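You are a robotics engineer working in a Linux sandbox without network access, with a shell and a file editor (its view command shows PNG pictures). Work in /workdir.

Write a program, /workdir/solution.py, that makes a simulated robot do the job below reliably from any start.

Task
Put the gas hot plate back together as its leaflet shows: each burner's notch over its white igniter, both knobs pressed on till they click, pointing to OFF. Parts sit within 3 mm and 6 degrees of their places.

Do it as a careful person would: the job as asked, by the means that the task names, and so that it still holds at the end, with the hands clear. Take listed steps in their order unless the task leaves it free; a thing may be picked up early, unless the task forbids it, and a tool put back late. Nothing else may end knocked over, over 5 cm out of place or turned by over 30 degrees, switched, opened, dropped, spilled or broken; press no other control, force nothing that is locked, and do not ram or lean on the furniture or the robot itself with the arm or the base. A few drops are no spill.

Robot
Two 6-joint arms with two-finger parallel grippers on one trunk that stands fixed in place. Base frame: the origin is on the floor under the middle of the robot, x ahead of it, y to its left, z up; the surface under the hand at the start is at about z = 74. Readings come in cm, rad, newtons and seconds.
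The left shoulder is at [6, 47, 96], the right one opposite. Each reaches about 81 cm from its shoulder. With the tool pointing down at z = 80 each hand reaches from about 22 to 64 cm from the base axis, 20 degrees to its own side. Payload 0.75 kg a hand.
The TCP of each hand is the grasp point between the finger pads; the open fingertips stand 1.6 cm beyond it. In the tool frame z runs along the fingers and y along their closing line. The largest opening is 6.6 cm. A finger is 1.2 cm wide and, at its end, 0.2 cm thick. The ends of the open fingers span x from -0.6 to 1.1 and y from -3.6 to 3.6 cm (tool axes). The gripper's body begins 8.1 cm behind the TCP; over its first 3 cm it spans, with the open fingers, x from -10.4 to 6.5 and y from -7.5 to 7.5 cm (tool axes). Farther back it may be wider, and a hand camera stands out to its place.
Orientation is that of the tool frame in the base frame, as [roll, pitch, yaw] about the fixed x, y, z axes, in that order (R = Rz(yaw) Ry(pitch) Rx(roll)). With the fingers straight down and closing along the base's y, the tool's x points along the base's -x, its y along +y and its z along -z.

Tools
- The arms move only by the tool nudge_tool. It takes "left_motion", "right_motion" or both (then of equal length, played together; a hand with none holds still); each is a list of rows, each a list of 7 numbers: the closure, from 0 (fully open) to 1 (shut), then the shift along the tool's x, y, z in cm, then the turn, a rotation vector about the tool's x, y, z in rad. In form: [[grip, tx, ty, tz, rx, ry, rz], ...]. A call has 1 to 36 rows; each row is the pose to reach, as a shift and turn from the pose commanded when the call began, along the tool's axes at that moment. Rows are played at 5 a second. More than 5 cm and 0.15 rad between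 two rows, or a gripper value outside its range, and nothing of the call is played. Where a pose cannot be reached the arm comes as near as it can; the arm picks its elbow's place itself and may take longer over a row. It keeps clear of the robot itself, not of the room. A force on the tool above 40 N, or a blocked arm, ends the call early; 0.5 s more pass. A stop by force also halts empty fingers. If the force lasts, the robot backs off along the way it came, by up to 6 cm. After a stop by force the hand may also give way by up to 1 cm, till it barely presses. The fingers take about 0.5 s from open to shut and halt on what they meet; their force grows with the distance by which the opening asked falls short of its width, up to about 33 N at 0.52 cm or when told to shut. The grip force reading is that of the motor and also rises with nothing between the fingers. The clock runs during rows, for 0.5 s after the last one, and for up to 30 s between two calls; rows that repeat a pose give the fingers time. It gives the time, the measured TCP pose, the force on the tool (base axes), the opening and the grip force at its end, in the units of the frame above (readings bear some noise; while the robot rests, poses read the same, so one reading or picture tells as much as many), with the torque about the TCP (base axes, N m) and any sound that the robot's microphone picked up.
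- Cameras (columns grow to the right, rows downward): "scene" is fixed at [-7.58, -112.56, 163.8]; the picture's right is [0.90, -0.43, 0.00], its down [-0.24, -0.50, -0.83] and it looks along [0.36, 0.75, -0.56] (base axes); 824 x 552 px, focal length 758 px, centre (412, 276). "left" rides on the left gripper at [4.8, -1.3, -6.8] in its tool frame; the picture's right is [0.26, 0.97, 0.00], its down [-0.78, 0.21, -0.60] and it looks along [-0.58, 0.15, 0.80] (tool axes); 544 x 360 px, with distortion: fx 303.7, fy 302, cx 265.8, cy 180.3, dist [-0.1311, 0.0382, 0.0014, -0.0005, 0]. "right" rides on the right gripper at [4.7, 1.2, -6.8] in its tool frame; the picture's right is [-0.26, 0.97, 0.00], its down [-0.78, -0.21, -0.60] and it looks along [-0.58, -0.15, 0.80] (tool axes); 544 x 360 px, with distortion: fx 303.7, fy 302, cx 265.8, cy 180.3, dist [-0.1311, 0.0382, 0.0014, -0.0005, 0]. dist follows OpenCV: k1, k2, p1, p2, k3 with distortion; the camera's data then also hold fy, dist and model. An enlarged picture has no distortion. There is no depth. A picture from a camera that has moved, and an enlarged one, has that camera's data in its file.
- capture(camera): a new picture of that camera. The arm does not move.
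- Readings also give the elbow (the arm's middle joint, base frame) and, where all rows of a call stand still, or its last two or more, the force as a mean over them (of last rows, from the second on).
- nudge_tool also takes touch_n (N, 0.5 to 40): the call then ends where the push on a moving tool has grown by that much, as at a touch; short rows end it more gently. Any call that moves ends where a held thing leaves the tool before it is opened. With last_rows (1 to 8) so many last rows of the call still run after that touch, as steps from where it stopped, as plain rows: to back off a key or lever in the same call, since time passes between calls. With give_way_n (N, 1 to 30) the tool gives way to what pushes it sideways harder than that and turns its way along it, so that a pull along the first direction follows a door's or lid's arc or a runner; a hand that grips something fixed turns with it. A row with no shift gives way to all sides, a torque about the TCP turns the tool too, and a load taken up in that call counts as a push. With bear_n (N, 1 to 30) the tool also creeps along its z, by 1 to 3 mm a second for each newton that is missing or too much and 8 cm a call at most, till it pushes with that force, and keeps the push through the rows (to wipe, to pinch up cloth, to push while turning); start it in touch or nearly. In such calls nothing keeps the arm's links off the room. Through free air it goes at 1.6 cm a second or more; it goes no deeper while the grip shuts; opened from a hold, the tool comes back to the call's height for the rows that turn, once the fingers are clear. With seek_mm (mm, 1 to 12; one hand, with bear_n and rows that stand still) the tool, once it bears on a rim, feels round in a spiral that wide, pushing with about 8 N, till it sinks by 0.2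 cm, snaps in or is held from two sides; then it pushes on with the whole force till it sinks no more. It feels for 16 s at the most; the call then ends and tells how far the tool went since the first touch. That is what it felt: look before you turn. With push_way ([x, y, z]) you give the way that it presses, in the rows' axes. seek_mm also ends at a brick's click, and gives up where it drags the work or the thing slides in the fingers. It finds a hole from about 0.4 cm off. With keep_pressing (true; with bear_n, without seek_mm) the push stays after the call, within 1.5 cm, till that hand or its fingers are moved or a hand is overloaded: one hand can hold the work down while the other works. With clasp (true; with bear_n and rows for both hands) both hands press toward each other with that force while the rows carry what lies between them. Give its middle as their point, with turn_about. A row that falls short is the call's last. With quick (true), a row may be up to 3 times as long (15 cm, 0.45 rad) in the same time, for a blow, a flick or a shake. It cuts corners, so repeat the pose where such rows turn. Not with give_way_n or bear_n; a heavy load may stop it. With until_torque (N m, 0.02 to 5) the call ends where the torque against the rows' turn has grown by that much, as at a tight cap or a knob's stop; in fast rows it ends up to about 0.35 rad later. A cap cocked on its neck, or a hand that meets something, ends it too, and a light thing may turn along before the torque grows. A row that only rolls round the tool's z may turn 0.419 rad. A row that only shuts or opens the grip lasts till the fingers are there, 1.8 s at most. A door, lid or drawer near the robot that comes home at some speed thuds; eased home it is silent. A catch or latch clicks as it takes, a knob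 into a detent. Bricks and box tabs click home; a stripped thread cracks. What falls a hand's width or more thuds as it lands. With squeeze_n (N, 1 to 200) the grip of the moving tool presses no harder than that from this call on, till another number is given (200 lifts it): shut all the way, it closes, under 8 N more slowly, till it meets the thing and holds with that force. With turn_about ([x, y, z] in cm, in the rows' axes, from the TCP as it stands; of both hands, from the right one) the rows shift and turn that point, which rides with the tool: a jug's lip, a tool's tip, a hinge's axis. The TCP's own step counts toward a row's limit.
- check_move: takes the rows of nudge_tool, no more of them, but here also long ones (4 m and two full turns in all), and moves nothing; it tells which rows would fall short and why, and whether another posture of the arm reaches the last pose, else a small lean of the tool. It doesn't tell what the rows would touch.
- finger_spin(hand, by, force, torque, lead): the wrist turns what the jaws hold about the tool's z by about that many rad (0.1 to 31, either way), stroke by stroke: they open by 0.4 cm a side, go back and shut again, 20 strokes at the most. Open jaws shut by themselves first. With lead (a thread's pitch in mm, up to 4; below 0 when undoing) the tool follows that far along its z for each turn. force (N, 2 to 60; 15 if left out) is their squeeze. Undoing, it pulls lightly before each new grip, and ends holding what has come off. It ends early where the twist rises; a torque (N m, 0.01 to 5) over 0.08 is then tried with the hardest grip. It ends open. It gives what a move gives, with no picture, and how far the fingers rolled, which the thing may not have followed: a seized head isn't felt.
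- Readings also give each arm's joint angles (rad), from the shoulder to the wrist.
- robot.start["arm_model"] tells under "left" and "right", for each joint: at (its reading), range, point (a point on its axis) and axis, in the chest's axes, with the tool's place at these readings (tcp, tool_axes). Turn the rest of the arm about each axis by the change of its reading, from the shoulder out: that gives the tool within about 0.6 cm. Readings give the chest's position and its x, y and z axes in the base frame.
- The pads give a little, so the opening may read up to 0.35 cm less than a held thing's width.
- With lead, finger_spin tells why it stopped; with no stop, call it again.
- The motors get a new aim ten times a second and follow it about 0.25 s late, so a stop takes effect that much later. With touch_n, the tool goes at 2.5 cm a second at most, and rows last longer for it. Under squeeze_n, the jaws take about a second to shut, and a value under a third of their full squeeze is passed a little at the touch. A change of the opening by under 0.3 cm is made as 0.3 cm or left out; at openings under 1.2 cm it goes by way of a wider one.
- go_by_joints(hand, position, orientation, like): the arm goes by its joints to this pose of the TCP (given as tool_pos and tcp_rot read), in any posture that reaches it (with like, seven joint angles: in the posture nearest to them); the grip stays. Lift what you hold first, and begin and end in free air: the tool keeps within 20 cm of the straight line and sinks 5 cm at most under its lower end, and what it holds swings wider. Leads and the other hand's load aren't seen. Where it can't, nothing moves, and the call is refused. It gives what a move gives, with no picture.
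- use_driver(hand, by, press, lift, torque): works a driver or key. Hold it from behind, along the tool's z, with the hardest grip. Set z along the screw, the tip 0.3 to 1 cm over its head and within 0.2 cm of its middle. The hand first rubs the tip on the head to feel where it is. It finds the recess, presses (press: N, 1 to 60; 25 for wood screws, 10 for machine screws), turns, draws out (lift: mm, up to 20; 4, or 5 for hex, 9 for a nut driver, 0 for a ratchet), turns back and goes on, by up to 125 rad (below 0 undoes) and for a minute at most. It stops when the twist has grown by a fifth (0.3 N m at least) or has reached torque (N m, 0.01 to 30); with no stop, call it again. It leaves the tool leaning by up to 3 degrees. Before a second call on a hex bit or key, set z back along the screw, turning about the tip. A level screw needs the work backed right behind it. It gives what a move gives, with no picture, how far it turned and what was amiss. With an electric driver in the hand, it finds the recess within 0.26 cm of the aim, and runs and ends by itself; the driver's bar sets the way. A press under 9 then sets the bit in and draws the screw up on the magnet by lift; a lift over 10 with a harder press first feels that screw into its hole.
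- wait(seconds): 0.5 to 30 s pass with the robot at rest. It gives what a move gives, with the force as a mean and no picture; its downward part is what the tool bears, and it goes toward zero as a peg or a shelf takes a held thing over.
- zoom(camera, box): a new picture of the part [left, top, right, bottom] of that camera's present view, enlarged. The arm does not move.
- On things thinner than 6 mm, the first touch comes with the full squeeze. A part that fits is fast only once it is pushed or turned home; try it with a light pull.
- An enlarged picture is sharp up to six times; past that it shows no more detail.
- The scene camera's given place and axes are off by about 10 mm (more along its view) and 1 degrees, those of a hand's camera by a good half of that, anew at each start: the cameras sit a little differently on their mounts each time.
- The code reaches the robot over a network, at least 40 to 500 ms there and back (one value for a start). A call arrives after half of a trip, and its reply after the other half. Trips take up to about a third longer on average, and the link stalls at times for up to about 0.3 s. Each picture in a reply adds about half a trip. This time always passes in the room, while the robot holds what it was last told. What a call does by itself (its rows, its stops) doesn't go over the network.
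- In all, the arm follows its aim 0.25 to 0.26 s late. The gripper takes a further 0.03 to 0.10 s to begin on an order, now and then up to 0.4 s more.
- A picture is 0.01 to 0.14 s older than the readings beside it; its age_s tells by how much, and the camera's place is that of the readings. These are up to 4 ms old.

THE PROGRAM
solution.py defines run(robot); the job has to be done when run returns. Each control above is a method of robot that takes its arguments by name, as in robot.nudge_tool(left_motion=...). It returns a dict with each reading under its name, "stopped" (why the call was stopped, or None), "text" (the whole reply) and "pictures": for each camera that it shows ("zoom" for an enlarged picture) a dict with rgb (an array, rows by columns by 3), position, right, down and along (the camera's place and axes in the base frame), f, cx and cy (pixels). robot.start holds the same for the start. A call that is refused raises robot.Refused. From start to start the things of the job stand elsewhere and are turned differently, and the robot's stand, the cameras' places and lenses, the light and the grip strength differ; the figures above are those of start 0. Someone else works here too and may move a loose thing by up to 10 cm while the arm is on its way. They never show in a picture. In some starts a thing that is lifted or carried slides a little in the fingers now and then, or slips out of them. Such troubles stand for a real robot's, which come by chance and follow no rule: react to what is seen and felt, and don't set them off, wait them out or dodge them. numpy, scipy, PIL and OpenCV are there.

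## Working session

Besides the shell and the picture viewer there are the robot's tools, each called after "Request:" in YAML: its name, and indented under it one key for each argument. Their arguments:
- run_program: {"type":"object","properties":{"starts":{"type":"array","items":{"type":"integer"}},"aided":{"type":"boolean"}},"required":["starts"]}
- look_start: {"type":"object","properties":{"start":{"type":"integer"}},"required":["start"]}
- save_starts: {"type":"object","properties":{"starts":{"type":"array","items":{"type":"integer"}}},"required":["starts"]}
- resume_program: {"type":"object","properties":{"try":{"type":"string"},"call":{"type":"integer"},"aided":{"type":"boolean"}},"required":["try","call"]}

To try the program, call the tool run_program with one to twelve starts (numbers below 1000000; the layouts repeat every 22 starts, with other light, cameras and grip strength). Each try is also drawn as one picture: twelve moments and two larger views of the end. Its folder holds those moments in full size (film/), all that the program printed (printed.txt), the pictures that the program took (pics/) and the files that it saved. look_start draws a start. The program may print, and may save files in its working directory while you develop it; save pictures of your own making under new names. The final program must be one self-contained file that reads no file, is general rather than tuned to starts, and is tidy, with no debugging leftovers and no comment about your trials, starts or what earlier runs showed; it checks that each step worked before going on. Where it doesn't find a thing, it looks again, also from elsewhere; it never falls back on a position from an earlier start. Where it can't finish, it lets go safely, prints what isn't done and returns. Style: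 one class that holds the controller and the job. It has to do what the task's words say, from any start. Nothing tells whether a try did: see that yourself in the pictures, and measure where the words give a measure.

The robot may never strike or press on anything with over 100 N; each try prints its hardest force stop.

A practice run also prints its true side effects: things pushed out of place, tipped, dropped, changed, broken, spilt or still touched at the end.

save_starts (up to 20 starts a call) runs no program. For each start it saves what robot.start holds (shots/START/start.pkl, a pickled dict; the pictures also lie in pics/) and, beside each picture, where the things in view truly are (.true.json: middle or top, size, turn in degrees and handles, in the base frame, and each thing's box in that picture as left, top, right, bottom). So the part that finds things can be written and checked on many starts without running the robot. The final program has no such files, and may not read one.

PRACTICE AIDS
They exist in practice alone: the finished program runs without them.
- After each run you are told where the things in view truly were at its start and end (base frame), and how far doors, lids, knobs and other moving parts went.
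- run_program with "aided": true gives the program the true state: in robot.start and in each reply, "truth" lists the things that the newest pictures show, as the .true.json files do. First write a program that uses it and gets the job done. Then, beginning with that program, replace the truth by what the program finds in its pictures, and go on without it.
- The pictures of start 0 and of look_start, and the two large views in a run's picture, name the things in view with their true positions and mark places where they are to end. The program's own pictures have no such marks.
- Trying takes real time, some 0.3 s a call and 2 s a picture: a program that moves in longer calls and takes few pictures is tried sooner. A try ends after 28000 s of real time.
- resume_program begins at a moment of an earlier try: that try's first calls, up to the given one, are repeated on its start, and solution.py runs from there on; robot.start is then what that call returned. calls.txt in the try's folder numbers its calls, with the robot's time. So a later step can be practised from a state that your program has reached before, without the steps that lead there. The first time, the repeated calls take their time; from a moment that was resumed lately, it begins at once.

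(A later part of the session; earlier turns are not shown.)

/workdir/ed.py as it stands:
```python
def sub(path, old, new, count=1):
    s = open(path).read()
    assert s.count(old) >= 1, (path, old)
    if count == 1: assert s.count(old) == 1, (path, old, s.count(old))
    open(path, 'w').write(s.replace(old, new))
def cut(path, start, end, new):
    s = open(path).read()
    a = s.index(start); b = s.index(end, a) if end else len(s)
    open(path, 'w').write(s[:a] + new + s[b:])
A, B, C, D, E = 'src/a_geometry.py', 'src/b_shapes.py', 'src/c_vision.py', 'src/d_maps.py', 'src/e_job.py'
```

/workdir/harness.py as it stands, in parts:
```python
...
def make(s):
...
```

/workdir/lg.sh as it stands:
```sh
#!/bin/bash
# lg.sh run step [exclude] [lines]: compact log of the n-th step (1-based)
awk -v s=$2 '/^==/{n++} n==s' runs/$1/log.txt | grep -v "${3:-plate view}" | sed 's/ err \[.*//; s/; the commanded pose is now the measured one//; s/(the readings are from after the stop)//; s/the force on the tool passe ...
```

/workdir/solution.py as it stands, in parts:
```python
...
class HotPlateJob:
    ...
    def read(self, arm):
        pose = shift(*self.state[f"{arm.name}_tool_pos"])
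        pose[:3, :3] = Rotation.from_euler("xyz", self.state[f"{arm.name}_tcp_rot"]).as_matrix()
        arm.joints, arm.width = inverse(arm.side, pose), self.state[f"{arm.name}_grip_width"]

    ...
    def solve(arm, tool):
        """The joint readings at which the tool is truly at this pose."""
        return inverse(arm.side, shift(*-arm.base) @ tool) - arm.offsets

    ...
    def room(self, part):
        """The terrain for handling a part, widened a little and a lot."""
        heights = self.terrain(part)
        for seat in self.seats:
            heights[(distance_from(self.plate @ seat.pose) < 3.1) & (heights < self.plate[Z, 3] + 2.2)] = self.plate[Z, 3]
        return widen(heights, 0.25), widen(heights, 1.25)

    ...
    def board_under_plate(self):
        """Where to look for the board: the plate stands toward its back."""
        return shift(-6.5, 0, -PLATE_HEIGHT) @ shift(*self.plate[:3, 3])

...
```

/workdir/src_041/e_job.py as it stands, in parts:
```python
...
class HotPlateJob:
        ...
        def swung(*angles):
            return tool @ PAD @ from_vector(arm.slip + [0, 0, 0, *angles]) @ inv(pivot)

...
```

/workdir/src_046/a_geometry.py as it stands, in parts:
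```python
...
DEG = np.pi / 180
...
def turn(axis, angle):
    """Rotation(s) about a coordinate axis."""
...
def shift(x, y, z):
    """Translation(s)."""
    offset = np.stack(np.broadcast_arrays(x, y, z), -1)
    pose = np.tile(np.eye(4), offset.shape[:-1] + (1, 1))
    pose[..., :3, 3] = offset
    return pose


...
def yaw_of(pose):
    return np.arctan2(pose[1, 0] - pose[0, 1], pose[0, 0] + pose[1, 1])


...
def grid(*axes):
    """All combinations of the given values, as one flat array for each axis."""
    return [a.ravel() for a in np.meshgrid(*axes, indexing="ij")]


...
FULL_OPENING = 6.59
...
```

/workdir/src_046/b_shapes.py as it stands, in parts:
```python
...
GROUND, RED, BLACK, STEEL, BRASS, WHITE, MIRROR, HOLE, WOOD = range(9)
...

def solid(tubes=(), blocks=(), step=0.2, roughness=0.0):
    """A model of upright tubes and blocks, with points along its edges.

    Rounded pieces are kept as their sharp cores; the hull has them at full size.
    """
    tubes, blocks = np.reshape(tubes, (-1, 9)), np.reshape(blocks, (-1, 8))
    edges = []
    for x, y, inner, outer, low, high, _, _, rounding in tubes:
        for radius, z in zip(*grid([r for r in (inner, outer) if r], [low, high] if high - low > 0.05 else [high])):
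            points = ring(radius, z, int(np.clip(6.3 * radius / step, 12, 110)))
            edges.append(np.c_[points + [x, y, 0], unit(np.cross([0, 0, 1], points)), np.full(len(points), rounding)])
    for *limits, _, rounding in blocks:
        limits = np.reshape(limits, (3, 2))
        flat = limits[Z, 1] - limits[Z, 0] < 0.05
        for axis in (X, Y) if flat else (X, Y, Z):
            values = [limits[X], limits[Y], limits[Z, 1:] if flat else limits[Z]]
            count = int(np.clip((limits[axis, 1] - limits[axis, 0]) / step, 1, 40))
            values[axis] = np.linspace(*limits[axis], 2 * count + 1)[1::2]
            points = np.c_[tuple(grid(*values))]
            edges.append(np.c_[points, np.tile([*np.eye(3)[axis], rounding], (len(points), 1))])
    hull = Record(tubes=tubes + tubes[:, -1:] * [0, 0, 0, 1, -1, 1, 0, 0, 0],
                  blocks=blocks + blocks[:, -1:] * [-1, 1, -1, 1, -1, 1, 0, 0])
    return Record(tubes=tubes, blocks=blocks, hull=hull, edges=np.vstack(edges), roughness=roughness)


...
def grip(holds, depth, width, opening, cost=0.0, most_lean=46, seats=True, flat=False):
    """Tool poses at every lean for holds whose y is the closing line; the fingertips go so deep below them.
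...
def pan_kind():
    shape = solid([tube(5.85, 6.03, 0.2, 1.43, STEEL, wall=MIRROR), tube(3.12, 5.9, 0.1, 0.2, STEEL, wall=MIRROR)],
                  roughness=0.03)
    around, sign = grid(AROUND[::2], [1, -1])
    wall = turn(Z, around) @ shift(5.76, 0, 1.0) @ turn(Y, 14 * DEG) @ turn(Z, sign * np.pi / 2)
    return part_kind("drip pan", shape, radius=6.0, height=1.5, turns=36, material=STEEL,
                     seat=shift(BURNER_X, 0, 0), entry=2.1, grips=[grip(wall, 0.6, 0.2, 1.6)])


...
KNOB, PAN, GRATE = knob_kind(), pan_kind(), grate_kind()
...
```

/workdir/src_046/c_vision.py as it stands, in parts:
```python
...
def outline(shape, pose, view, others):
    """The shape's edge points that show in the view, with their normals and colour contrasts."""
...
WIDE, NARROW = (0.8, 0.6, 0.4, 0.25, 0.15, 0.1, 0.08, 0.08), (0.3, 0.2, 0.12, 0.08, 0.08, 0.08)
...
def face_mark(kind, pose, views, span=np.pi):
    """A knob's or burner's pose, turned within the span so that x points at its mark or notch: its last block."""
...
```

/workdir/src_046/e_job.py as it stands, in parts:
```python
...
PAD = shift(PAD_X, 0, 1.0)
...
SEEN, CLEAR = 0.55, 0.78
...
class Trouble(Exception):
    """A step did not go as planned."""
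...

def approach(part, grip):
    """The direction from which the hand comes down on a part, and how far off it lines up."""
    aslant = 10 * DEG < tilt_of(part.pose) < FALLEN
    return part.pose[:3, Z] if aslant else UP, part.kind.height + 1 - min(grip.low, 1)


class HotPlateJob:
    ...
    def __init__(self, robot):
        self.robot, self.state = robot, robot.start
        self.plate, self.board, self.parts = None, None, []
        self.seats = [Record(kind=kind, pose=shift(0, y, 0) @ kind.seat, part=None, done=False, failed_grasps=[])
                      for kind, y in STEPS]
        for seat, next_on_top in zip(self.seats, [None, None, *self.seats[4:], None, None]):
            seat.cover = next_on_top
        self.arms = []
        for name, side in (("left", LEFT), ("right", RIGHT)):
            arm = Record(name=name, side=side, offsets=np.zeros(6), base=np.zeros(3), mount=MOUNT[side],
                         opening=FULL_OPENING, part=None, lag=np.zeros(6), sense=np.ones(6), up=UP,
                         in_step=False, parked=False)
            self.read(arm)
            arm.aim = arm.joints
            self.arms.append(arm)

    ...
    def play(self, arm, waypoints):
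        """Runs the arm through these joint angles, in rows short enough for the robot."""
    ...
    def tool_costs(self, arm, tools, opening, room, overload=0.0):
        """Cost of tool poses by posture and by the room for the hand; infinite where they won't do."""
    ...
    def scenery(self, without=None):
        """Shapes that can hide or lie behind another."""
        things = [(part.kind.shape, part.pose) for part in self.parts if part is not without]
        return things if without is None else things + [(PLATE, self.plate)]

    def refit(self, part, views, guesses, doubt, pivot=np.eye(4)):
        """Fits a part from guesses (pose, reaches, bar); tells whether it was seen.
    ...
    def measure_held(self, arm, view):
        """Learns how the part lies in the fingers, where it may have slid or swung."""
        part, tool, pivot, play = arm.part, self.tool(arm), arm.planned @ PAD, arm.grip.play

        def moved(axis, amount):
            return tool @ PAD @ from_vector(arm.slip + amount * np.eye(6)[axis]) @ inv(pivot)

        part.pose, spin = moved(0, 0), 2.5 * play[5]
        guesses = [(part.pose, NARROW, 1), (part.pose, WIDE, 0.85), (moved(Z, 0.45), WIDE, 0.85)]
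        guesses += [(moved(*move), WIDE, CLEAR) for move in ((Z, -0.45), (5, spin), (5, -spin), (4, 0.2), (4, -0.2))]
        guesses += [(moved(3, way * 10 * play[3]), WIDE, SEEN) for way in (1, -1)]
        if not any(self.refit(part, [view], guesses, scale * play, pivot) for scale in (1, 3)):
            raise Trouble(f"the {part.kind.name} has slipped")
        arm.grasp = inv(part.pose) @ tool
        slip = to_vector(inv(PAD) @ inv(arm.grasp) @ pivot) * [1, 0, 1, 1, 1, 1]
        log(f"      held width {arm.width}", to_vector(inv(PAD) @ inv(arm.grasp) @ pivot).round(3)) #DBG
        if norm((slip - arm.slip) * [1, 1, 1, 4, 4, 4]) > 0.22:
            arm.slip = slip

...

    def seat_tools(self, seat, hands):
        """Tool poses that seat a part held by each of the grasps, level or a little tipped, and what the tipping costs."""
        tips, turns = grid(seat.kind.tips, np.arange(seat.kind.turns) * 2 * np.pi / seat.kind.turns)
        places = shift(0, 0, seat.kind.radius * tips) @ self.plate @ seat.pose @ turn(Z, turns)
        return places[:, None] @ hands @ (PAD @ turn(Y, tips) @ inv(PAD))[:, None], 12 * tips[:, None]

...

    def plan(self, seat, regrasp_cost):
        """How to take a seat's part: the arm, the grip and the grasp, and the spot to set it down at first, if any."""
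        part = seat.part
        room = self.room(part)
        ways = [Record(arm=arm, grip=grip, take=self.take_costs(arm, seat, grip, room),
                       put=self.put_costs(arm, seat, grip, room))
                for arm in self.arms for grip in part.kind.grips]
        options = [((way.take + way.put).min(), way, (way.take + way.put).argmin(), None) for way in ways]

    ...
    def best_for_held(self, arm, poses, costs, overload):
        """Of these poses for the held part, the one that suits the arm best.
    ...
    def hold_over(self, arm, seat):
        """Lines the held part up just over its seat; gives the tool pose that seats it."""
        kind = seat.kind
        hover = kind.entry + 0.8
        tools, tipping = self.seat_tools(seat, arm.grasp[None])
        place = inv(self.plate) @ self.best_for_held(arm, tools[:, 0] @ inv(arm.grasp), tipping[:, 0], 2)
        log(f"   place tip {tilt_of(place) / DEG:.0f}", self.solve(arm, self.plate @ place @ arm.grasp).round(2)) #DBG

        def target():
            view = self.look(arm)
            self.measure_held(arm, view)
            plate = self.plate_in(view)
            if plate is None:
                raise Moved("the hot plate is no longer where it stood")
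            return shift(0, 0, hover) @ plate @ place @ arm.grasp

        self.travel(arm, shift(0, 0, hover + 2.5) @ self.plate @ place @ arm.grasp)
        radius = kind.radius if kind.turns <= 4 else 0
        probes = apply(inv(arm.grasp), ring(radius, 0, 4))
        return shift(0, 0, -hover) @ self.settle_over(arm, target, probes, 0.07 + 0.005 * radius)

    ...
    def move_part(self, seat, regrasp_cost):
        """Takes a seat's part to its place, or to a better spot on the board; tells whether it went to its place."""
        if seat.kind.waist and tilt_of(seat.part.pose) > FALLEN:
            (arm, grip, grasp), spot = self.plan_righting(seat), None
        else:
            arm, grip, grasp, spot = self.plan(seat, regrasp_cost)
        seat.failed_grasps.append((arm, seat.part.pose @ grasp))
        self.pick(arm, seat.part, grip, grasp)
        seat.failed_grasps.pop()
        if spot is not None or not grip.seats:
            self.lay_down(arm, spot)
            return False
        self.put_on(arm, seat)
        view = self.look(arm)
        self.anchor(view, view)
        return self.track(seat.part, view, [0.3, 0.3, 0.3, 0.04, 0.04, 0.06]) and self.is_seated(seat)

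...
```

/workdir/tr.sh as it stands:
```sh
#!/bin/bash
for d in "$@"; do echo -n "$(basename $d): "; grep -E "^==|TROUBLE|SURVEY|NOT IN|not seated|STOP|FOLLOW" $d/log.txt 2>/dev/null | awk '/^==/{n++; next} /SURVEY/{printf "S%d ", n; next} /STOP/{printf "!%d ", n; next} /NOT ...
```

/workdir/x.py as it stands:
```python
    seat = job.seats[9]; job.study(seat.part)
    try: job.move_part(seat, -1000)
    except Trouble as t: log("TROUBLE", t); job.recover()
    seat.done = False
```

```bash
cd /workdir; cat > e.py <<'E'
from ed import *
sub(B,'def solid(tubes=(), blocks=(), step=0.2, roughness=0.0):','def solid(tubes=(), blocks=(), step=0.2, roughness=0.0, most_in_ring=110):')
sub(B,'12, 110)))','12, most_in_ring)))')
sub(B,'                  roughness=0.03)','                  step=0.14, roughness=0.03, most_in_ring=240)')
cut(E,'        part.pose, spin = moved(0, 0)','        arm.grasp = inv(part.pose) @ tool','''        kind, before, spin = part.kind, moved(0, 0), 2.5 * play[5]
        part.pose = before
        guesses = [(before, NARROW, 1), (before, WIDE, 0.85), (moved(Z, 0.45), WIDE, 0.85)]
        guesses += [(moved(*move), WIDE, CLEAR) for move in ((Z, -0.45), (5, spin), (5, -spin), (4, 0.2), (4, -0.2))]
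        guesses += [(moved(3, way * 10 * play[3]), WIDE, SEEN) for way in (1, -1)]
        shows = len(outline(kind.shape, before, view, self.scenery(part)).points) > 25
        if shows and not any(self.refit(part, [view], guesses, scale * play, pivot) for scale in (1, 3)):
            raise Trouble(f"the {kind.name} has slipped")
        if kind.material == BRASS:
            view = Record(**{**vars(view), "free": np.ones_like(view.free)})
            part.pose = face_mark(kind, part.pose @ turn(Z, yaw_of(inv(part.pose) @ before)), [view], 15 * DEG)
''')
sub(E,'"""Learns how the part lies in the fingers, where it may have slid or swung."""','"""Learns how the part lies in the fingers, where it may have slid or swung; they never hide a burner\'s notch."""')
sub(E,'done=False, failed_grasps=[])','done=False, failures=[])')
sub(E,'''def approach(part, grip):''','''def failure_costs(seat, arm, tools):
    """Cost of tool poses for being like those that the arm has tried in vain for this seat."""
    return sum(weight * np.exp(-norm((tools - tool) * [1.4, 1.4, 1.4, 0.2], axis=(-2, -1)) ** 2)
               for failed_arm, tool, weight in seat.failures if failed_arm is arm)


def approach(part, grip):''')
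cut(E,'    def seat_tools(self','    def plan(self','''    def seat_tools(self, arm, seat, hands):
        """Tool poses that seat a part held by each of the grasps, level or a little tipped, and their extra costs."""
        tips, turns = grid(seat.kind.tips, np.arange(seat.kind.turns) * 2 * np.pi / seat.kind.turns)
        places = shift(0, 0, seat.kind.radius * tips) @ self.plate @ seat.pose @ turn(Z, turns)
        tools = places[:, None] @ hands @ (PAD @ turn(Y, tips) @ inv(PAD))[:, None]
        return tools, 12 * tips[:, None] + failure_costs(seat, arm, tools)

    def put_costs(self, arm, seat, grip, room):
        """Cost of seating a part with each grasp of a grip."""
        if not grip.seats:
            return np.full(len(grip.hands), np.inf)
        tools, extra = self.seat_tools(arm, seat, grip.hands)
        return (extra + self.tool_costs(arm, tools, grip.opening, room, 2 * (seat.kind is GRATE))).min(0)

    def take_costs(self, arm, seat, grip, room):
        """Cost of each grasp of a grip on the seat's part as it lies."""
        part = seat.part
        tools, (up, hover) = part.pose @ grip.hands, approach(part, grip)
        costs = np.maximum(self.tool_costs(arm, tools, grip.opening, room, 12 * (part.kind is GRATE)),
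                           self.tool_costs(arm, shift(*hover * up) @ tools, FULL_OPENING, room))
        return grip.costs + costs + failure_costs(seat, arm, tools)

''')
sub(E,'''        tools, tipping = self.seat_tools(seat, arm.grasp[None])
        place = inv(self.plate) @ self.best_for_held(arm, tools[:, 0] @ inv(arm.grasp), tipping[:, 0], 2)
''','''        tools, extra = self.seat_tools(arm, seat, arm.grasp[None])
        place = inv(self.plate) @ self.best_for_held(arm, tools[:, 0] @ inv(arm.grasp), extra[:, 0], 2)
        seat.failures.append((arm, self.plate @ place @ arm.grasp, 1))
''')
sub(E,'seat.failed_grasps.append((arm, seat.part.pose @ grasp))','seat.failures.append((arm, seat.part.pose @ grasp, 8))')
sub(E,'seat.failed_grasps.pop()','seat.failures.pop()')
E
python e.py; ./lg.sh 046_start51 2 'plate 0' | tr '|' '\n' | tail -42 | cut -c1-100 | paste -sd'|'; echo; ./lg.sh 046_start53 1 'plate 0' | tr '|' '\n' | tail -36 | cut -c1-100 | paste -sd'|'
```

```text
at grasp [0.267 0.036 0.164 -0.009 0.008 0.002]|width 1.07|[fit33] knob 1.00 46 n1 [38.76 26.64 78.4 ] tilt 0.7 yaw -1.2|held width 1.07 [-0.254 0.007 -0.186 0. -0.01 0. ]|place tip 0 [0.75 1.01 0.85 -0.68 0.8 -1.99]|[fit34] knob 0.67 32 n8 [62.87 7.92 84.81] tilt 0.4 yaw 178.8|held width 1.07 [-0.273 -0.043 -0.076 -0. 0.004 0. ]|[fit35] knob 0.74 34 n8 [62.6 7.99 82.82] tilt 1.1 yaw 178.5|held width 1.07 [-0.353 -0.026 -0.031 -0. -0.01 0.013]|settle 0 miss 0.18 h -0.08|[fit36] knob 0.79 37 n8 [62.75 7.92 82.97] tilt 0.3 yaw 178.6|held width 1.07 [-0.3 -0.034 -0.059 -0. -0.002 0.013]|settle 1 miss 0.09 h 0.04|[fit37] knob 0.77 36 n8 [62.64 7.88 82.76] tilt 0.2 yaw 178.4|held width 1.07 [-0.3 -0.034 -0.061 -0. -0.002 0.013]|settle 2 miss 0.09 h -0.16|lower 0.29 [-0.07 -0.11 1.1 ] [-14.4, 9.9, 11.8]|lower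 -0.53 [0.13 -0.14 0.99] [-0.3, -2.8, 15.1]|NOT IN|place tip 0 [0.75 1.01 0.84 -0.66 0.81 -1.99]|[fit38] knob 0.73 33 n8 [62.45 7.99 84.15] tilt 0.9 yaw 179.2|held width 1.1 [-0.378 0.017 0.107 0. -0.007 -0. ]|[fit39] knob 0.67 30 n8 [62.64 7.99 83.03] tilt 0.9 yaw 179.3|held width 1.1 [-0.38 0.012 0.096 0. -0.012 -0.013]|settle 0 miss 0.19 h 0.10|[fit40] knob 0.66 29 n8 [62.77 7.92 82.91] tilt 0.4 yaw 178.2|held width 1.1 [-0.374 0.013 0.088 0. -0.011 -0. ]|settle 1 miss 0.08 h -0.03|lower 0.16 [0.07 -0.04 0.29] [-11.1, 12.1, 4.1]|lower -0.04 [0.07 -0.05 0.24] [-7.5, 8.1, 5.2]|lower -0.24 [0.11 -0.07 0.2 ] [-6.9, 7.9, 7.2]|lower -0.44 [0.14 -0.09 0.2 ] [-9.9, 10.8, 9.1]|lower -0.64 [0.14 -0.1 0.19] [1.6, -2.1, 10.3]|lower -0.66 [0.15 -0.1 0.18] [-0.3, -1.6, 10.5]|press -0.96 [0.15 -0.1 0.17] [0.7, -2.0, 13.0]|press -1.26 [0.16 -0.11 0.16] [-7.5, 4.2, 14.6]|press -1.56 [0.16 -0.12 0.13] [-11.1, 5.8, 15.9]|press -1.86 [0.16 -0.14 0.11] [-13.9, 9.4, 18.5]|heard: snap|press -2.16 [0.24 -0.15 0.03] [-17.1, 12.2, 19.6]|[fit41] knob 0.95 79 n1 [62.69 7.82 81. ] tilt 0.1 yaw 178.2|seat error [-0.01 0. -0.04] tilt 0.1 yaw -0.2

place tip 0 [0.99 0.72 1.26 -0.39 0.99 -2.06]|[fit11] knob 1.00 57 n1 [42.16 4.73 85.63] tilt 0.5 yaw 0.0|held width 1.08 [0.151 0.009 -0.108 -0.001 0.002 -0.001]|[fit12] knob 1.00 57 n1 [42.43 4.66 83.34] tilt 0.2 yaw -0.0|held width 1.08 [0.153 0.01 -0.112 -0.001 0.003 -0.001]|settle 0 miss 0.08 h 0.25|[fit13] knob 1.00 57 n1 [42.49 4.48 83.21] tilt 0.1 yaw -0.0|held width 1.08 [0.153 0.009 -0.111 -0. 0.003 -0.001]|settle 1 miss 0.08 h 0.11|lower -0.01 [0.09 -0.07 0.82] [2.1, -5.1, 16.3]|lower -0.71 [0.17 -0.11 0.76] [-2.9, 1.1, 19.7]|lower -0.83 [0.2 -0.1 0.74] [-1.9, 0.9, 19.3]|NOT IN|place tip 0 [0.99 0.72 1.27 -0.39 0.98 -2.06]|[fit14] knob 0.93 51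 n1 [42.27 4.78 85.45] tilt 0.5 yaw 0.2|held width 1.08 [0.044 0.014 -0.047 0.001 -0. 0.002]|[fit15] knob 0.93 51 n1 [42.4 4.44 83.31] tilt 0.2 yaw 0.2|held width 1.08 [0.046 0.015 -0.051 0.001 -0.001 0.001]|settle 0 miss 0.16 h 0.21|[fit16] knob 0.93 51 n1 [42.59 4.6 83.22] tilt 0.3 yaw -0.2|held width 1.08 [0.048 0.014 -0.053 0.001 -0.001 0.001]|settle 1 miss 0.12 h 0.11|[fit17] knob 0.93 51 n1 [42.47 4.61 83.12] tilt 0.1 yaw 0.3|held width 1.08 [0.049 0.014 -0.056 0.001 -0.001 0.001]|settle 2 miss 0.03 h 0.02|lower 0.1 [0.01 -0.03 0.2 ] [2.5, -2.8, 4.7]|lower -0.1 [0.02 -0.04 0.09] [1.5, -3.4, 6.6]|lower -0.3 [0.07 -0.04 -0.05] [3.3, -6.5, 7.4]|press -0.6 [0.09 -0.04 -0.07] [2.3, -4.1, 11.4]|press -0.9 [0.09 -0.06 -0.08] [0.0, -2.7, 15.3]|press -1.2 [0.09 -0.07 -0.09] [-1.8, -1.5, 18.6]|press -1.5 [0.1 -0.07 -0.1 ] [-3.3, 0.0, 20.2]|heard: snap|press -1.8 [0.09 -0.06 -0.17] [-5.0, 5.3, 20.3]|[fit18] knob 1.00 87 n1 [42.38 4.59 81.19] tilt 0.4 yaw 0.2|seat error [-0. -0.01 0.03] tilt 0.4 yaw 0.2
```

```bash
cd /workdir; cat src/*.py > solution.py; rm -rf src_047; cp -r src src_047; cat > t8.py <<'E'
exec(open('harness.py').read())
log=print
job=make(9); job.board=job.board_under_plate()
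for seat in job.seats[2:5:2]:
    seat.part=[p for p in job.parts if p.kind is seat.kind][0]
    for k in range(3):
        t0=time.time(); arm,grip,grasp,spot=job.plan(seat,4+5*k)
        tools,extra=job.seat_tools(arm,seat,grasp[None]); c=extra[:,0]+job.tool_costs(arm,tools[:,0],grip.opening,job.room(seat.part))
        seat.failures+= [(arm,tools[c.argmin(),0],1)]*2; print(time.time()-t0, job.solve(arm,tools[c.argmin(),0]))
E
python t8.py
```

```text
   plan cost 1.5 left w0.2 lean 24 None [1.5 inf]
0.6664066314697266 [ 0.78  0.73  1.32 -0.44  0.73 -1.68]
   plan cost 1.5 left w0.2 lean 21 None [1.5 inf]
0.7473921775817871 [0.68 0.74 1.3  0.33 0.73 1.82]
   plan cost 2.1 left w0.2 lean 21 None [2.1 inf]
0.7328596115112305 [ 0.62  0.77  1.24  0.06  0.68 -2.68]
   plan cost 6.8 left w5.6 lean 19 [41.5 23.2] [inf inf]
1.1394617557525635 [0.6  1.27 0.2  0.33 1.61 1.76]
   plan cost 11.8 left w5.6 lean 19 [41.5 23.2] [inf inf]
1.0325901508331299 [0.6  1.27 0.2  0.33 1.61 1.76]
   plan cost 16.8 left w5.6 lean 19 [41.5 23.2] [inf inf]
1.0332872867584229 [0.6  1.27 0.2  0.33 1.61 1.76]
```

Request:
run_program:
  starts: [53,63,44,47,48,49,52,54,55,56,59,61]

```text
start 53: the program ran to its end; ended at 2619 s after 861 calls; force stops 1, the hardest at 40 N; side effects: none; picture: runs/047_start53/film.png
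truly, at the start (base frame, cm): gas hot plate middle [52.0, -4.8, 79.1], turned -90.0 degrees; drip pan middle [33.1, 35.6, 75.9], turned -146.0 degrees; large burner middle [59.3, 20.5, 76.2], turned -19.0 degrees; large burner cap middle [28.7, 5.7, 75.8], turned -10.0 degrees; burner grate middle [54.3, 35.2, 76.7], turned -11.0 degrees; drip pan middle [37.6, -41.9, 75.9], turned -109.0 degrees; small burner middle [34.2, -4.8, 76.2], turned 24.0 degrees; small burner cap middle [27.5, -26.3, 75.5], turned -106.0 degrees; burner grate middle [54.1, -35.9, 77.3], turned -90.0 degrees; burner knob middle [26.9, -4.8, 76.0], turned 179.0 degrees; burner knob middle [26.8, 17.2, 76.0], turned -112.0 degrees; hot plate board middle [45.7, -4.8, 74.6], turned -90.0 degrees
truly, at the end (base frame, cm): gas hot plate middle [52.0, -4.9, 79.1], turned -90.0 degrees; drip pan middle [54.0, 4.7, 81.5], turned 31.0 degrees; large burner middle [54.0, 4.6, 82.4], turned -91.0 degrees; large burner cap middle [54.1, 4.5, 83.4], turned 94.0 degrees; burner grate middle [54.0, 4.6, 82.9], turned -90.0 degrees; drip pan middle [53.9, -14.4, 81.5], turned 163.0 degrees; small burner middle [53.9, -14.4, 82.4], turned -91.0 degrees; small burner cap middle [53.8, -14.4, 83.4], turned 178.0 degrees; burner grate middle [54.0, -14.3, 82.9], turned 180.0 degrees; burner knob middle [42.9, 4.7, 82.4], turned -90.0 degrees; burner knob middle [42.8, -14.3, 82.4], turned -90.0 degrees
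Trying again: the right arm was stopped by force.
The hot plate is together.

start 63: the program ran to its end; ended at 2067 s after 746 calls; force stops 0; side effects: none; picture: runs/047_start63/film.png
truly, at the start (base frame, cm): gas hot plate middle [51.8, 8.0, 79.1], turned -90.0 degrees; drip pan middle [31.6, 41.4, 75.9], turned -8.0 degrees; large burner middle [34.9, 28.2, 76.2], turned -121.0 degrees; large burner cap middle [34.5, 13.7, 75.8], turned 96.0 degrees; burner grate middle [51.0, 43.9, 77.3], turned 92.0 degrees; drip pan middle [36.9, -29.2, 75.9], turned -64.0 degrees; small burner middle [28.5, -11.1, 76.2], turned 77.0 degrees; small burner cap middle [34.1, 0.6, 75.8], turned 33.0 degrees; burner grate middle [56.3, -31.6, 76.7], turned -76.0 degrees; burner knob middle [26.7, 0.5, 76.0], turned -166.0 degrees; burner knob middle [52.0, 31.1, 76.5], turned -153.0 degrees; hot plate board middle [45.5, 8.0, 74.6], turned -90.0 degrees
truly, at the end (base frame, cm): gas hot plate middle [51.8, 8.0, 79.1], turned -90.0 degrees; drip pan middle [53.8, 17.4, 81.5], turned 102.0 degrees; large burner middle [53.8, 17.5, 82.4], turned -89.0 degrees; large burner cap middle [53.7, 17.5, 83.4], turned 81.0 degrees; burner grate middle [53.8, 17.5, 82.9], turned -180.0 degrees; drip pan middle [53.8, -1.5, 81.5], turned 118.0 degrees; small burner middle [53.9, -1.4, 82.4], turned -89.0 degrees; small burner cap middle [53.8, -1.5, 83.4], turned 17.0 degrees; burner grate middle [53.8, -1.5, 82.9], turned 0.0 degrees; burner knob middle [42.7, -1.5, 82.4], turned -90.0 degrees; burner knob middle [42.7, 17.5, 82.4], turned -90.0 degrees
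The hot plate is together.

start 44: the program ran to its end; ended at 2440 s after 840 calls; force stops 0; side effects: none; picture: runs/047_start44/film.png
truly, at the start (base frame, cm): gas hot plate middle [56.4, -4.8, 79.1], turned -89.0 degrees; drip pan middle [45.3, 27.5, 75.9], turned 78.0 degrees; large burner middle [34.0, 13.7, 76.2], turned 78.0 degrees; large burner cap middle [34.8, 5.0, 75.8], turned 161.0 degrees; burner grate middle [62.5, 24.9, 76.7], turned 180.0 degrees; drip pan middle [40.7, -43.3, 75.9], turned 106.0 degrees; small burner middle [36.3, -28.5, 76.2], turned -135.0 degrees; small burner cap middle [34.8, -14.4, 75.8], turned 96.0 degrees; burner grate middle [58.4, -38.5, 77.3], turned 89.0 degrees; burner knob middle [37.1, -7.9, 76.5], turned -175.0 degrees; burner knob middle [31.3, -6.5, 76.0], turned 134.0 degrees; hot plate board middle [50.1, -5.0, 74.6], turned -89.0 degrees
truly, at the end (base frame, cm): gas hot plate middle [56.5, -4.8, 79.1], turned -89.0 degrees; drip pan middle [58.3, 4.6, 81.5], turned -36.0 degrees; large burner middle [58.3, 4.7, 82.4], turned -88.0 degrees; large burner cap middle [58.4, 4.7, 83.4], turned 103.0 degrees; burner grate middle [58.2, 4.8, 82.9], turned -179.0 degrees; drip pan middle [58.6, -14.2, 81.5], turned -7.0 degrees; small burner middle [58.6, -14.3, 82.4], turned -89.0 degrees; small burner cap middle [58.6, -14.3, 83.4], turned 145.0 degrees; burner grate middle [58.7, -14.2, 82.9], turned -179.0 degrees; burner knob middle [47.1, 4.4, 82.4], turned -87.0 degrees; burner knob middle [47.6, -14.6, 82.4], turned -89.0 degrees
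Trying again: the right arm stopped: stopped in row 4 (right hand): the held thing left the tool; the commanded pose is now the measured one.
The hot plate is together.

start 47: the program ran to its end; ended at 2438 s after 807 calls; force stops 0; side effects: none; picture: runs/047_start47/film.png
truly, at the start (base frame, cm): gas hot plate middle [61.0, -0.9, 79.1], turned -90.0 degrees; drip pan middle [44.1, 35.0, 75.9], turned 140.0 degrees; large burner middle [38.4, 18.4, 76.2], turned 49.0 degrees; large burner cap middle [42.8, 9.2, 75.8], turned -90.0 degrees; burner grate middle [65.6, 31.9, 77.3], turned -14.0 degrees; drip pan middle [45.5, -35.4, 75.9], turned 21.0 degrees; small burner middle [40.1, -21.5, 76.2], turned -157.0 degrees; small burner cap middle [39.8, -12.5, 75.8], turned -114.0 degrees; burner grate middle [67.1, -28.8, 76.7], turned 90.0 degrees; burner knob middle [35.9, -5.3, 76.0], turned 110.0 degrees; burner knob middle [42.7, -5.3, 76.5], turned -20.0 degrees; hot plate board middle [54.7, -0.9, 74.6], turned -90.0 degrees
truly, at the end (base frame, cm): gas hot plate middle [61.0, -1.0, 79.1], turned -90.0 degrees; drip pan middle [63.1, 8.6, 81.5], turned -106.0 degrees; large burner middle [63.1, 8.5, 82.4], turned -91.0 degrees; large burner cap middle [63.0, 8.5, 83.4], turned -136.0 degrees; burner grate middle [63.2, 8.5, 82.9], turned 0.0 degrees; drip pan middle [62.9, -10.5, 81.5], turned -100.0 degrees; small burner middle [62.9, -10.5, 82.4], turned -91.0 degrees; small burner cap middle [62.9, -10.5, 83.4], turned -54.0 degrees; burner grate middle [62.9, -10.5, 82.9], turned 89.0 degrees; burner knob middle [51.9, -10.4, 82.4], turned -90.0 degrees; burner knob middle [52.0, 8.6, 82.4], turned -90.0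 degrees
The hot plate is together.

start 48: the program ran to its end; ended at 2654 s after 885 calls; force stops 0; side effects: none; picture: runs/047_start48/film.png
truly, at the start (base frame, cm): gas hot plate middle [52.8, -5.6, 79.1], turned -89.0 degrees; drip pan middle [33.7, 29.7, 75.9], turned -113.0 degrees; large burner middle [34.1, 13.0, 76.2], turned -129.0 degrees; large burner cap middle [34.3, 4.0, 75.8], turned -89.0 degrees; burner grate middle [51.3, 30.6, 77.3], turned -88.0 degrees; drip pan middle [38.2, -39.1, 75.9], turned 102.0 degrees; small burner middle [31.8, -27.5, 76.2], turned -35.0 degrees; small burner cap middle [29.4, -17.0, 75.8], turned 155.0 degrees; burner grate middle [55.8, -36.5, 77.3], turned -89.0 degrees; burner knob middle [27.4, 2.3, 76.0], turned -89.0 degrees; burner knob middle [27.8, -3.8, 76.0], turned 160.0 degrees; hot plate board middle [46.6, -5.7, 74.6], turned -89.0 degrees
truly, at the end (base frame, cm): gas hot plate middle [52.9, -5.6, 79.1], turned -89.0 degrees; drip pan middle [54.6, 4.0, 81.5], turned 82.0 degrees; large burner middle [54.6, 3.9, 82.4], turned -91.0 degrees; large burner cap middle [54.6, 3.9, 83.4], turned -150.0 degrees; burner grate middle [54.6, 3.9, 82.9], turned 1.0 degrees; drip pan middle [55.1, -14.9, 81.5], turned 2.0 degrees; small burner middle [55.1, -15.0, 82.4], turned -89.0 degrees; small burner cap middle [55.0, -15.0, 83.4], turned -83.0 degrees; burner grate middle [55.0, -15.0, 82.9], turned 1.0 degrees; burner knob middle [43.5, 3.7, 82.4], turned -89.0 degrees; burner knob middle [44.0, -15.3, 82.4], turned -89.0 degrees
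Trying again: the large burner is no longer where it lay.
The hot plate is together.

start 49: the program ran to its end; ended at 2303 s after 733 calls; force stops 0; side effects: none; picture: runs/047_start49/film.png
truly, at the start (base frame, cm): gas hot plate middle [52.6, 1.1, 79.1], turned -89.0 degrees; drip pan middle [32.3, 36.9, 75.9], turned 123.0 degrees; large burner middle [34.5, 18.9, 76.2], turned -14.0 degrees; large burner cap middle [34.2, 10.9, 75.8], turned -89.0 degrees; burner grate middle [55.3, 34.8, 77.3], turned -116.0 degrees; drip pan middle [32.8, -33.9, 75.9], turned -121.0 degrees; small burner middle [31.5, -18.1, 76.2], turned 59.0 degrees; small burner cap middle [31.3, -10.3, 75.8], turned -16.0 degrees; burner grate middle [55.9, -39.2, 76.7], turned 15.0 degrees; burner knob middle [33.2, 3.8, 76.5], turned 7.0 degrees; burner knob middle [34.3, -3.5, 76.5], turned -19.0 degrees; hot plate board middle [46.3, 1.1, 74.6], turned -89.0 degrees
truly, at the end (base frame, cm): gas hot plate middle [52.6, 1.1, 79.1], turned -89.0 degrees; drip pan middle [54.4, 10.6, 81.5], turned -104.0 degrees; large burner middle [54.4, 10.7, 82.4], turned -89.0 degrees; large burner cap middle [54.5, 10.7, 83.4], turned -134.0 degrees; burner grate middle [54.4, 10.7, 82.9], turned -90.0 degrees; drip pan middle [54.6, -8.3, 81.5], turned 95.0 degrees; small burner middle [54.7, -8.3, 82.4], turned -89.0 degrees; small burner cap middle [54.7, -8.3, 83.4], turned 60.0 degrees; burner grate middle [54.7, -8.3, 82.9], turned 1.0 degrees; burner knob middle [43.4, 10.5, 82.4], turned -89.0 degrees; burner knob middle [43.6, -8.5, 82.4], turned -90.0 degrees
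The hot plate is together.

start 52: the program ran to its end; ended at 2160 s after 772 calls; force stops 0; side effects: none; picture: runs/047_start52/film.png
truly, at the start (base frame, cm): gas hot plate middle [53.7, -7.1, 79.1], turned -90.0 degrees; drip pan middle [38.2, 31.3, 75.9], turned -76.0 degrees; large burner middle [32.8, 12.2, 76.2], turned 99.0 degrees; large burner cap middle [35.5, 3.0, 75.8], turned -90.0 degrees; burner grate middle [56.1, 23.9, 77.3], turned -90.0 degrees; drip pan middle [34.8, -44.1, 75.9], turned -180.0 degrees; small burner middle [42.3, -34.1, 76.2], turned 101.0 degrees; small burner cap middle [31.4, -26.9, 75.8], turned -111.0 degrees; burner grate middle [56.9, -47.2, 76.7], turned -17.0 degrees; burner knob middle [44.3, 18.7, 76.5], turned 88.0 degrees; burner knob middle [32.8, -12.8, 76.5], turned -179.0 degrees; hot plate board middle [47.4, -7.0, 74.6], turned -90.0 degrees
truly, at the end (base frame, cm): gas hot plate middle [53.8, -7.1, 79.1], turned -90.0 degrees; drip pan middle [55.7, 2.5, 81.5], turned 97.0 degrees; large burner middle [55.8, 2.4, 82.4], turned -91.0 degrees; large burner cap middle [55.7, 2.4, 83.4], turned -150.0 degrees; burner grate middle [55.7, 2.4, 82.9], turned -90.0 degrees; drip pan middle [55.6, -16.5, 81.5], turned -39.0 degrees; small burner middle [55.7, -16.5, 82.4], turned -90.0 degrees; small burner cap middle [55.7, -16.5, 83.4], turned -7.0 degrees; burner grate middle [55.7, -16.5, 82.9], turned 90.0 degrees; burner knob middle [44.7, 2.5, 82.4], turned -90.0 degrees; burner knob middle [44.6, -16.5, 82.4], turned -91.0 degrees
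Trying again: the drip pan is no longer where it lay.
The hot plate is together.

start 54: the program ran to its end; ended at 2406 s after 811 calls; force stops 0; side effects: none; picture: runs/047_start54/film.png
truly, at the start (base frame, cm): gas hot plate middle [56.8, 3.0, 79.1], turned -90.0 degrees; drip pan middle [36.4, 40.8, 75.9], turned 169.0 degrees; large burner middle [45.6, 28.9, 76.2], turned -75.0 degrees; large burner cap middle [35.9, 11.3, 75.8], turned 20.0 degrees; burner grate middle [61.9, 39.6, 77.3], turned -84.0 degrees; drip pan middle [36.0, -32.1, 75.9], turned -118.0 degrees; small burner middle [56.6, -22.1, 76.2], turned -75.0 degrees; small burner cap middle [34.0, -3.8, 75.8], turned 60.0 degrees; burner grate middle [62.0, -36.7, 76.7], turned -19.0 degrees; burner knob middle [35.5, 3.9, 76.5], turned 84.0 degrees; burner knob middle [31.6, -16.7, 76.0], turned -125.0 degrees; hot plate board middle [50.5, 3.0, 74.6], turned -90.0 degrees
truly, at the end (base frame, cm): gas hot plate middle [56.8, 3.0, 79.1], turned -90.0 degrees; drip pan middle [58.8, 12.4, 81.5], turned -53.0 degrees; large burner middle [58.8, 12.5, 82.4], turned -90.0 degrees; large burner cap middle [58.8, 12.5, 83.4], turned -11.0 degrees; burner grate middle [58.8, 12.4, 82.9], turned -90.0 degrees; drip pan middle [58.7, -6.4, 81.5], turned 85.0 degrees; small burner middle [58.8, -6.5, 82.4], turned -90.0 degrees; small burner cap middle [58.8, -6.5, 83.4], turned -1.0 degrees; burner grate middle [58.8, -6.4, 82.9], turned 0.0 degrees; burner knob middle [47.7, 12.5, 82.4], turned -90.0 degrees; burner knob middle [47.7, -6.5, 82.4], turned -90.0 degrees
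Trying again: the large cap is no longer where it lay.
The hot plate is together.

start 55: the program ran to its end; ended at 2548 s after 844 calls; force stops 0; side effects: none; picture: runs/047_start55/film.png
truly, at the start (base frame, cm): gas hot plate middle [56.5, -4.9, 79.1], turned -89.0 degrees; drip pan middle [36.7, 32.8, 75.9], turned -70.0 degrees; large burner middle [34.7, 13.2, 76.2], turned 33.0 degrees; large burner cap middle [38.1, 4.8, 75.8], turned -89.0 degrees; burner grate middle [58.3, 29.1, 77.3], turned -92.0 degrees; drip pan middle [40.6, -44.7, 75.9], turned -107.0 degrees; small burner middle [36.9, -25.8, 76.2], turned -85.0 degrees; small burner cap middle [40.9, -15.4, 75.8], turned -88.0 degrees; burner grate middle [63.1, -33.6, 76.7], turned 6.0 degrees; burner knob middle [31.3, 3.0, 76.0], turned 20.0 degrees; burner knob middle [31.5, -6.5, 76.0], turned 28.0 degrees; hot plate board middle [50.2, -5.0, 74.6], turned -89.0 degrees
truly, at the end (base frame, cm): gas hot plate middle [56.6, -4.9, 79.1], turned -89.0 degrees; drip pan middle [58.3, 4.6, 81.5], turned 98.0 degrees; large burner middle [58.3, 4.7, 82.4], turned -89.0 degrees; large burner cap middle [58.3, 4.6, 83.4], turned -137.0 degrees; burner grate middle [58.3, 4.6, 82.9], turned -89.0 degrees; drip pan middle [58.7, -14.3, 81.5], turned 71.0 degrees; small burner middle [58.7, -14.3, 82.4], turned -88.0 degrees; small burner cap middle [58.7, -14.3, 83.4], turned -57.0 degrees; burner grate middle [58.8, -14.2, 82.9], turned 1.0 degrees; burner knob middle [47.3, 4.4, 82.4], turned -88.0 degrees; burner knob middle [47.6, -14.6, 82.4], turned -89.0 degrees
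The hot plate is together.

start 56: the program ran to its end; ended at 2436 s after 804 calls; force stops 0; side effects: none; picture: runs/047_start56/film.png
truly, at the start (base frame, cm): gas hot plate middle [52.8, -8.3, 79.1], turned -89.0 degrees; drip pan middle [33.3, 32.0, 75.9], turned 46.0 degrees; large burner middle [34.2, 13.4, 76.2], turned 171.0 degrees; large burner cap middle [31.8, 0.2, 75.8], turned 86.0 degrees; burner grate middle [54.5, 28.2, 77.3], turned 98.0 degrees; drip pan middle [33.2, -44.1, 75.9], turned 149.0 degrees; small burner middle [30.4, -27.6, 76.2], turned -131.0 degrees; small burner cap middle [34.8, -20.2, 75.8], turned -89.0 degrees; burner grate middle [57.1, -36.8, 77.3], turned -92.0 degrees; burner knob middle [49.1, 14.7, 76.5], turned 83.0 degrees; burner knob middle [32.5, -9.2, 76.5], turned -65.0 degrees; hot plate board middle [46.5, -8.5, 74.6], turned -89.0 degrees; tealight warmer leaflet middle [76.9, -44.5, 87.3], turned -90.0 degrees
truly, at the end (base frame, cm): gas hot plate middle [52.8, -8.3, 79.1], turned -89.0 degrees; drip pan middle [54.5, 1.3, 81.5], turned -132.0 degrees; large burner middle [54.5, 1.2, 82.4], turned -89.0 degrees; large burner cap middle [54.5, 1.3, 83.4], turned 116.0 degrees; burner grate middle [54.6, 1.2, 82.9], turned -179.0 degrees; drip pan middle [54.9, -17.7, 81.5], turned 53.0 degrees; small burner middle [55.0, -17.7, 82.4], turned -88.0 degrees; small burner cap middle [54.9, -17.7, 83.4], turned -58.0 degrees; burner grate middle [55.0, -17.8, 82.9], turned 1.0 degrees; burner knob middle [43.9, -18.0, 82.4], turned -89.0 degrees; burner knob middle [43.5, 1.0, 82.4], turned -88.0 degrees
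The hot plate is together.

start 59: the program ran to its end; ended at 3021 s after 956 calls; force stops 0; side effects: none; picture: runs/047_start59/film.png
truly, at the start (base frame, cm): gas hot plate middle [56.3, -3.3, 79.1], turned -91.0 degrees; drip pan middle [36.9, 29.1, 75.9], turned -15.0 degrees; large burner middle [38.3, 14.7, 76.2], turned -93.0 degrees; large burner cap middle [38.2, 7.1, 75.8], turned -91.0 degrees; burner grate middle [60.2, 37.7, 76.7], turned 125.0 degrees; drip pan middle [35.3, -41.6, 75.9], turned 169.0 degrees; small burner middle [41.7, -30.7, 76.2], turned 4.0 degrees; small burner cap middle [33.1, -10.8, 75.8], turned 145.0 degrees; burner grate middle [53.2, -43.4, 76.7], turned -171.0 degrees; burner knob middle [40.7, -0.6, 76.5], turned -43.0 degrees; burner knob middle [31.3, 3.1, 76.0], turned -172.0 degrees; hot plate board middle [50.0, -3.1, 74.6], turned -91.0 degrees
truly, at the end (base frame, cm): gas hot plate middle [56.3, -3.3, 79.1], turned -91.0 degrees; drip pan middle [58.5, 6.3, 81.5], turned 160.0 degrees; large burner middle [58.5, 6.2, 82.4], turned -90.0 degrees; large burner cap middle [58.5, 6.2, 83.4], turned -107.0 degrees; burner grate middle [58.6, 6.1, 82.9], turned 179.0 degrees; drip pan middle [58.0, -12.8, 81.5], turned -27.0 degrees; small burner middle [58.1, -12.8, 82.4], turned -91.0 degrees; small burner cap middle [58.1, -12.7, 83.4], turned -141.0 degrees; burner grate middle [58.0, -12.7, 82.9], turned -1.0 degrees; burner knob middle [47.4, 6.4, 82.4], turned -90.0 degrees; burner knob middle [47.0, -12.6, 82.4], turned -91.0 degrees
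Trying again: the large cap is no longer where it lay.
Trying again: the left arm stopped: stopped in row 5 (left hand): the held thing left the tool; the commanded pose is now the measured one.
The hot plate is together.

start 61: the program ran to its end; ended at 2060 s after 701 calls; force stops 0; side effects: none; picture: runs/047_start61/film.png
truly, at the start (base frame, cm): gas hot plate middle [56.2, 8.6, 79.1], turned -91.0 degrees; drip pan middle [40.2, 46.8, 75.9], turned 64.0 degrees; large burner middle [35.5, 28.6, 76.2], turned -108.0 degrees; large burner cap middle [40.0, 20.5, 75.8], turned -173.0 degrees; burner grate middle [59.3, 49.2, 76.7], turned 135.0 degrees; drip pan middle [42.5, -24.4, 75.9], turned -174.0 degrees; small burner middle [33.4, -10.1, 76.2], turned 150.0 degrees; small burner cap middle [37.8, -2.6, 75.8], turned -91.0 degrees; burner grate middle [58.0, -22.5, 77.3], turned -91.0 degrees; burner knob middle [31.2, 13.4, 76.0], turned 47.0 degrees; burner knob middle [32.7, 4.5, 76.5], turned 131.0 degrees; hot plate board middle [49.9, 8.7, 74.6], turned -91.0 degrees
truly, at the end (base frame, cm): gas hot plate middle [56.3, 8.6, 79.1], turned -91.0 degrees; drip pan middle [58.3, 17.9, 81.5], turned -120.0 degrees; large burner middle [58.4, 18.0, 82.4], turned -91.0 degrees; large burner cap middle [58.3, 18.0, 83.4], turned 172.0 degrees; burner grate middle [58.4, 18.0, 82.9], turned 89.0 degrees; drip pan middle [58.1, -0.9, 81.5], turned 99.0 degrees; small burner middle [58.1, -1.0, 82.4], turned -90.0 degrees; small burner cap middle [58.1, -1.0, 83.4], turned -62.0 degrees; burner grate middle [58.1, -0.9, 82.9], turned -91.0 degrees; burner knob middle [47.3, 18.2, 82.4], turned -91.0 degrees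; burner knob middle [47.0, -0.8, 82.4], turned -91.0 degrees
The hot plate is together.
```

```bash
cd /workdir; ./tr.sh runs/047_*; grep -n -B12 -A6 "STOP" runs/047_start53/log.txt | cut -c1-170 | sed 's/the force on the tool passed.*measured one//'; grep -n -B6 -A3 "STOP" runs/046_start46/log.txt | sed 's/the force on the tool passed.*measured one//' | cut -c1-170
```

```text
047_start44: S0 S0 S0 S0 !6 [6 right arm stopped: stopped in row 4 (rig] S6 S12 
047_start47: S0 r1 
047_start48: S0 r1 r2 [5 large burner is no longer where it lay] S5 r6 
047_start49: S0 S0 
047_start52: S0 [4 drip pan is no longer where it lay] S4 
047_start53: S0 r1 r2 r5 !12 [12 right arm was stopped by force] 
047_start54: S0 r2 [11 large cap is no longer where it lay] S11 
047_start55: S0 r1 r2 r6 
047_start56: S0 r1 r2 
047_start59: S0 S0 r1 r1 r2 [11 large cap is no longer where it lay] S11 !11 [11 left arm stopped: stopped in row 5 (left] S11 
047_start61: S0 r5 
047_start63: S0 r2 
351-   plan cost 4.4 right w4.6 lean 31 None [inf 4.4]
352-      [fit94] small cap 0.92 86 n1 [ 26.38 -26.4   74.42] tilt 12.7 yaw 0.1
353-      [fit95] small cap 0.97 90 n1 [ 26.36 -26.37  74.44] tilt 12.7 yaw 0.1
354-      settle 0 miss 0.51 h 0.22 err [-0.07  0.28  0.67  0.32 -0.39 -0.12]
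355-      [fit96] small cap 0.98 91 n1 [ 26.36 -26.37  74.44] tilt 12.8 yaw 0.1
356-      settle 1 miss 0.08 h -0.03 err [ 0.05  0.04 -0.03 -0.08  0.26 -0.03]
357-      lower 0.24 [-0.4  -0.44  0.24] [-10.3, -9.2, 11.0]
358-      lower 0.03 [-0.38 -0.42  0.23] [-9.8, -7.4, 12.9]
359-      lower -0.17 [-0.35 -0.42  0.22] [-11.4, -9.1, 19.7]
360-      lower -0.37 [-0.36 -0.37  0.22] [-12.7, -9.4, 24.6]
361-      lower -0.38 [-0.35 -0.35  0.21] [-12.9, -9.0, 25.9]
362-   at grasp [ 0.518 -0.152 -0.019  0.002  0.011  0.019]
363:      STOP stopped in row 1 (right hand): the force on the tool passed its limit at 40 N (the readings are from after the stop); the commanded pose is now the measure
364-   TROUBLE the right arm was stopped by force
365-      [fit97] small cap 0.88 171 n1 [ 26.51 -26.93  74.43] tilt 13.8 yaw 0.1
366-      step 0.007
367-      [fit98] small cap 0.89 175 n1 [ 26.51 -26.93  74.43] tilt 13.8 yaw 0.1
368-   plan cost 6.9 right w4.6 lean 46 None [inf 6.9]
369-      [fit99] small cap 0.84 80 n1 [ 26.52 -26.92  74.43] tilt 13.8 yaw 0.1
452-      heave True 3.7 0.19 left 1.6 [0.89 0.66] [-3.7, -2.5, -9.6]
453-      heave True 3.7 0.12 left 1.5 [0.88 0.66] [15.4, 9.1, -3.1]
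454-      heave True 3.7 0.00 left 1.5 [0.88 0.65] [18.3, 11.3, -2.9]
455-      heave True 3.7 0.20 left 1.3 [0.88 0.66] [13.6, 9.0, -3.6]
456-      heave True 3.7 0.20 left 1.1 [0.88 0.66] [22.2, 13.6, -2.5]
457-      heave False 3.7 0.17 left 0.9 [0.87 0.65] [27.9, 16.5, -3.8]
458:      STOP stopped in row 1 (right hand):  [ 0.54  0.86  0.66 -0.23  1.59 -0.84] [-19.7, -12.0, -8.0] heave carry
459-      heave True 3.5 0.74 left 0.2 [0.86 0.66] [-19.7, -12.0, -8.0]
460-      heave False 3.7 2.87 left 1.6 [0.81 0.84] [-2.0, -1.4, -13.7]
461-      heave False 3.7 3.11 left -1.6 [0.76 0.85] [23.6, 16.8, -1.9]
```

```bash
cd /workdir; cat x_flip.py; (echo "    FLIPS = ((KNOB,100),)"; cat x_flip.py) > x.py; python mkres.py runs/047_start49 0 x.py
```

```text
    def flip(kind, target):
        seat = next(s for s in job.seats if s.kind is kind and not s.done)
        job.find_part(seat)
        part = seat.part
        g = grip_across(kind, part.pose) if kind.material != BLACK or kind is KNOB else kind.grips[0]
        g = Record(**vars(g)); g.costs = 15 * np.abs(np.arcsin(g.hands[:, Z, X]) - min(target - 70, 43) * DEG); g.low = 0
        costs = np.array([job.take_costs(arm, seat, g, job.room(part)) for arm in job.arms])
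        side, index = np.unravel_index(costs.argmin(), costs.shape)
        arm = job.arms[side]
        job.pick(arm, part, g, g.hands[index])
        tools = hand_pose(*grid(AROUND[::4], DEG * np.arange(-90, 46, 3)))
        poses = tools @ inv(arm.grasp)
        hull, margins = hand_hull(arm.side, arm.grip.opening)
        part_low = apply(poses, kind.shape.edges[:, :3])[..., Z].min(1)
        lowest = np.minimum(part_low, (apply(tools, hull)[..., Z] - margins).min(1) - 0.2)
        costs = 40 * np.abs(np.arccos(np.clip(poses[:, Z, Z], -1, 1)) - target * DEG)
        good = costs < costs.min() + 4
        spots = (job.free_spots(part, 2)[:, None] @ (shift(0, 0, -lowest) @ poses)[good]).reshape(-1, 4, 4)
        spot = job.best_for_held(arm, spots, np.resize(costs[good], len(spots)) + 0.1 * norm((spots - job.tool(arm))[:, :2, 3], axis=1), 0)
        log("FLIP", kind.name, spot[:3, 3], tilt_of(spot) / DEG)
        job.lay_down(arm, spot)
        part.pose = shift(*spot[:2, 3], 82)
    for arm in job.arms: job.park(arm)
    for kind, target in FLIPS:
        try: flip(kind, target)
        except Trouble as e: log("FLIP failed", e); job.recover()
resume 047_start49 call 174
```

```bash
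cd /workdir; (echo "    FLIPS = ((KNOB,105),)"; cat x_flip.py; echo "    job.seats = job.seats[:2]") > x.py; python mkres.py runs/047_start49 0 x.py
```

```text
resume 047_start49 call 174
```

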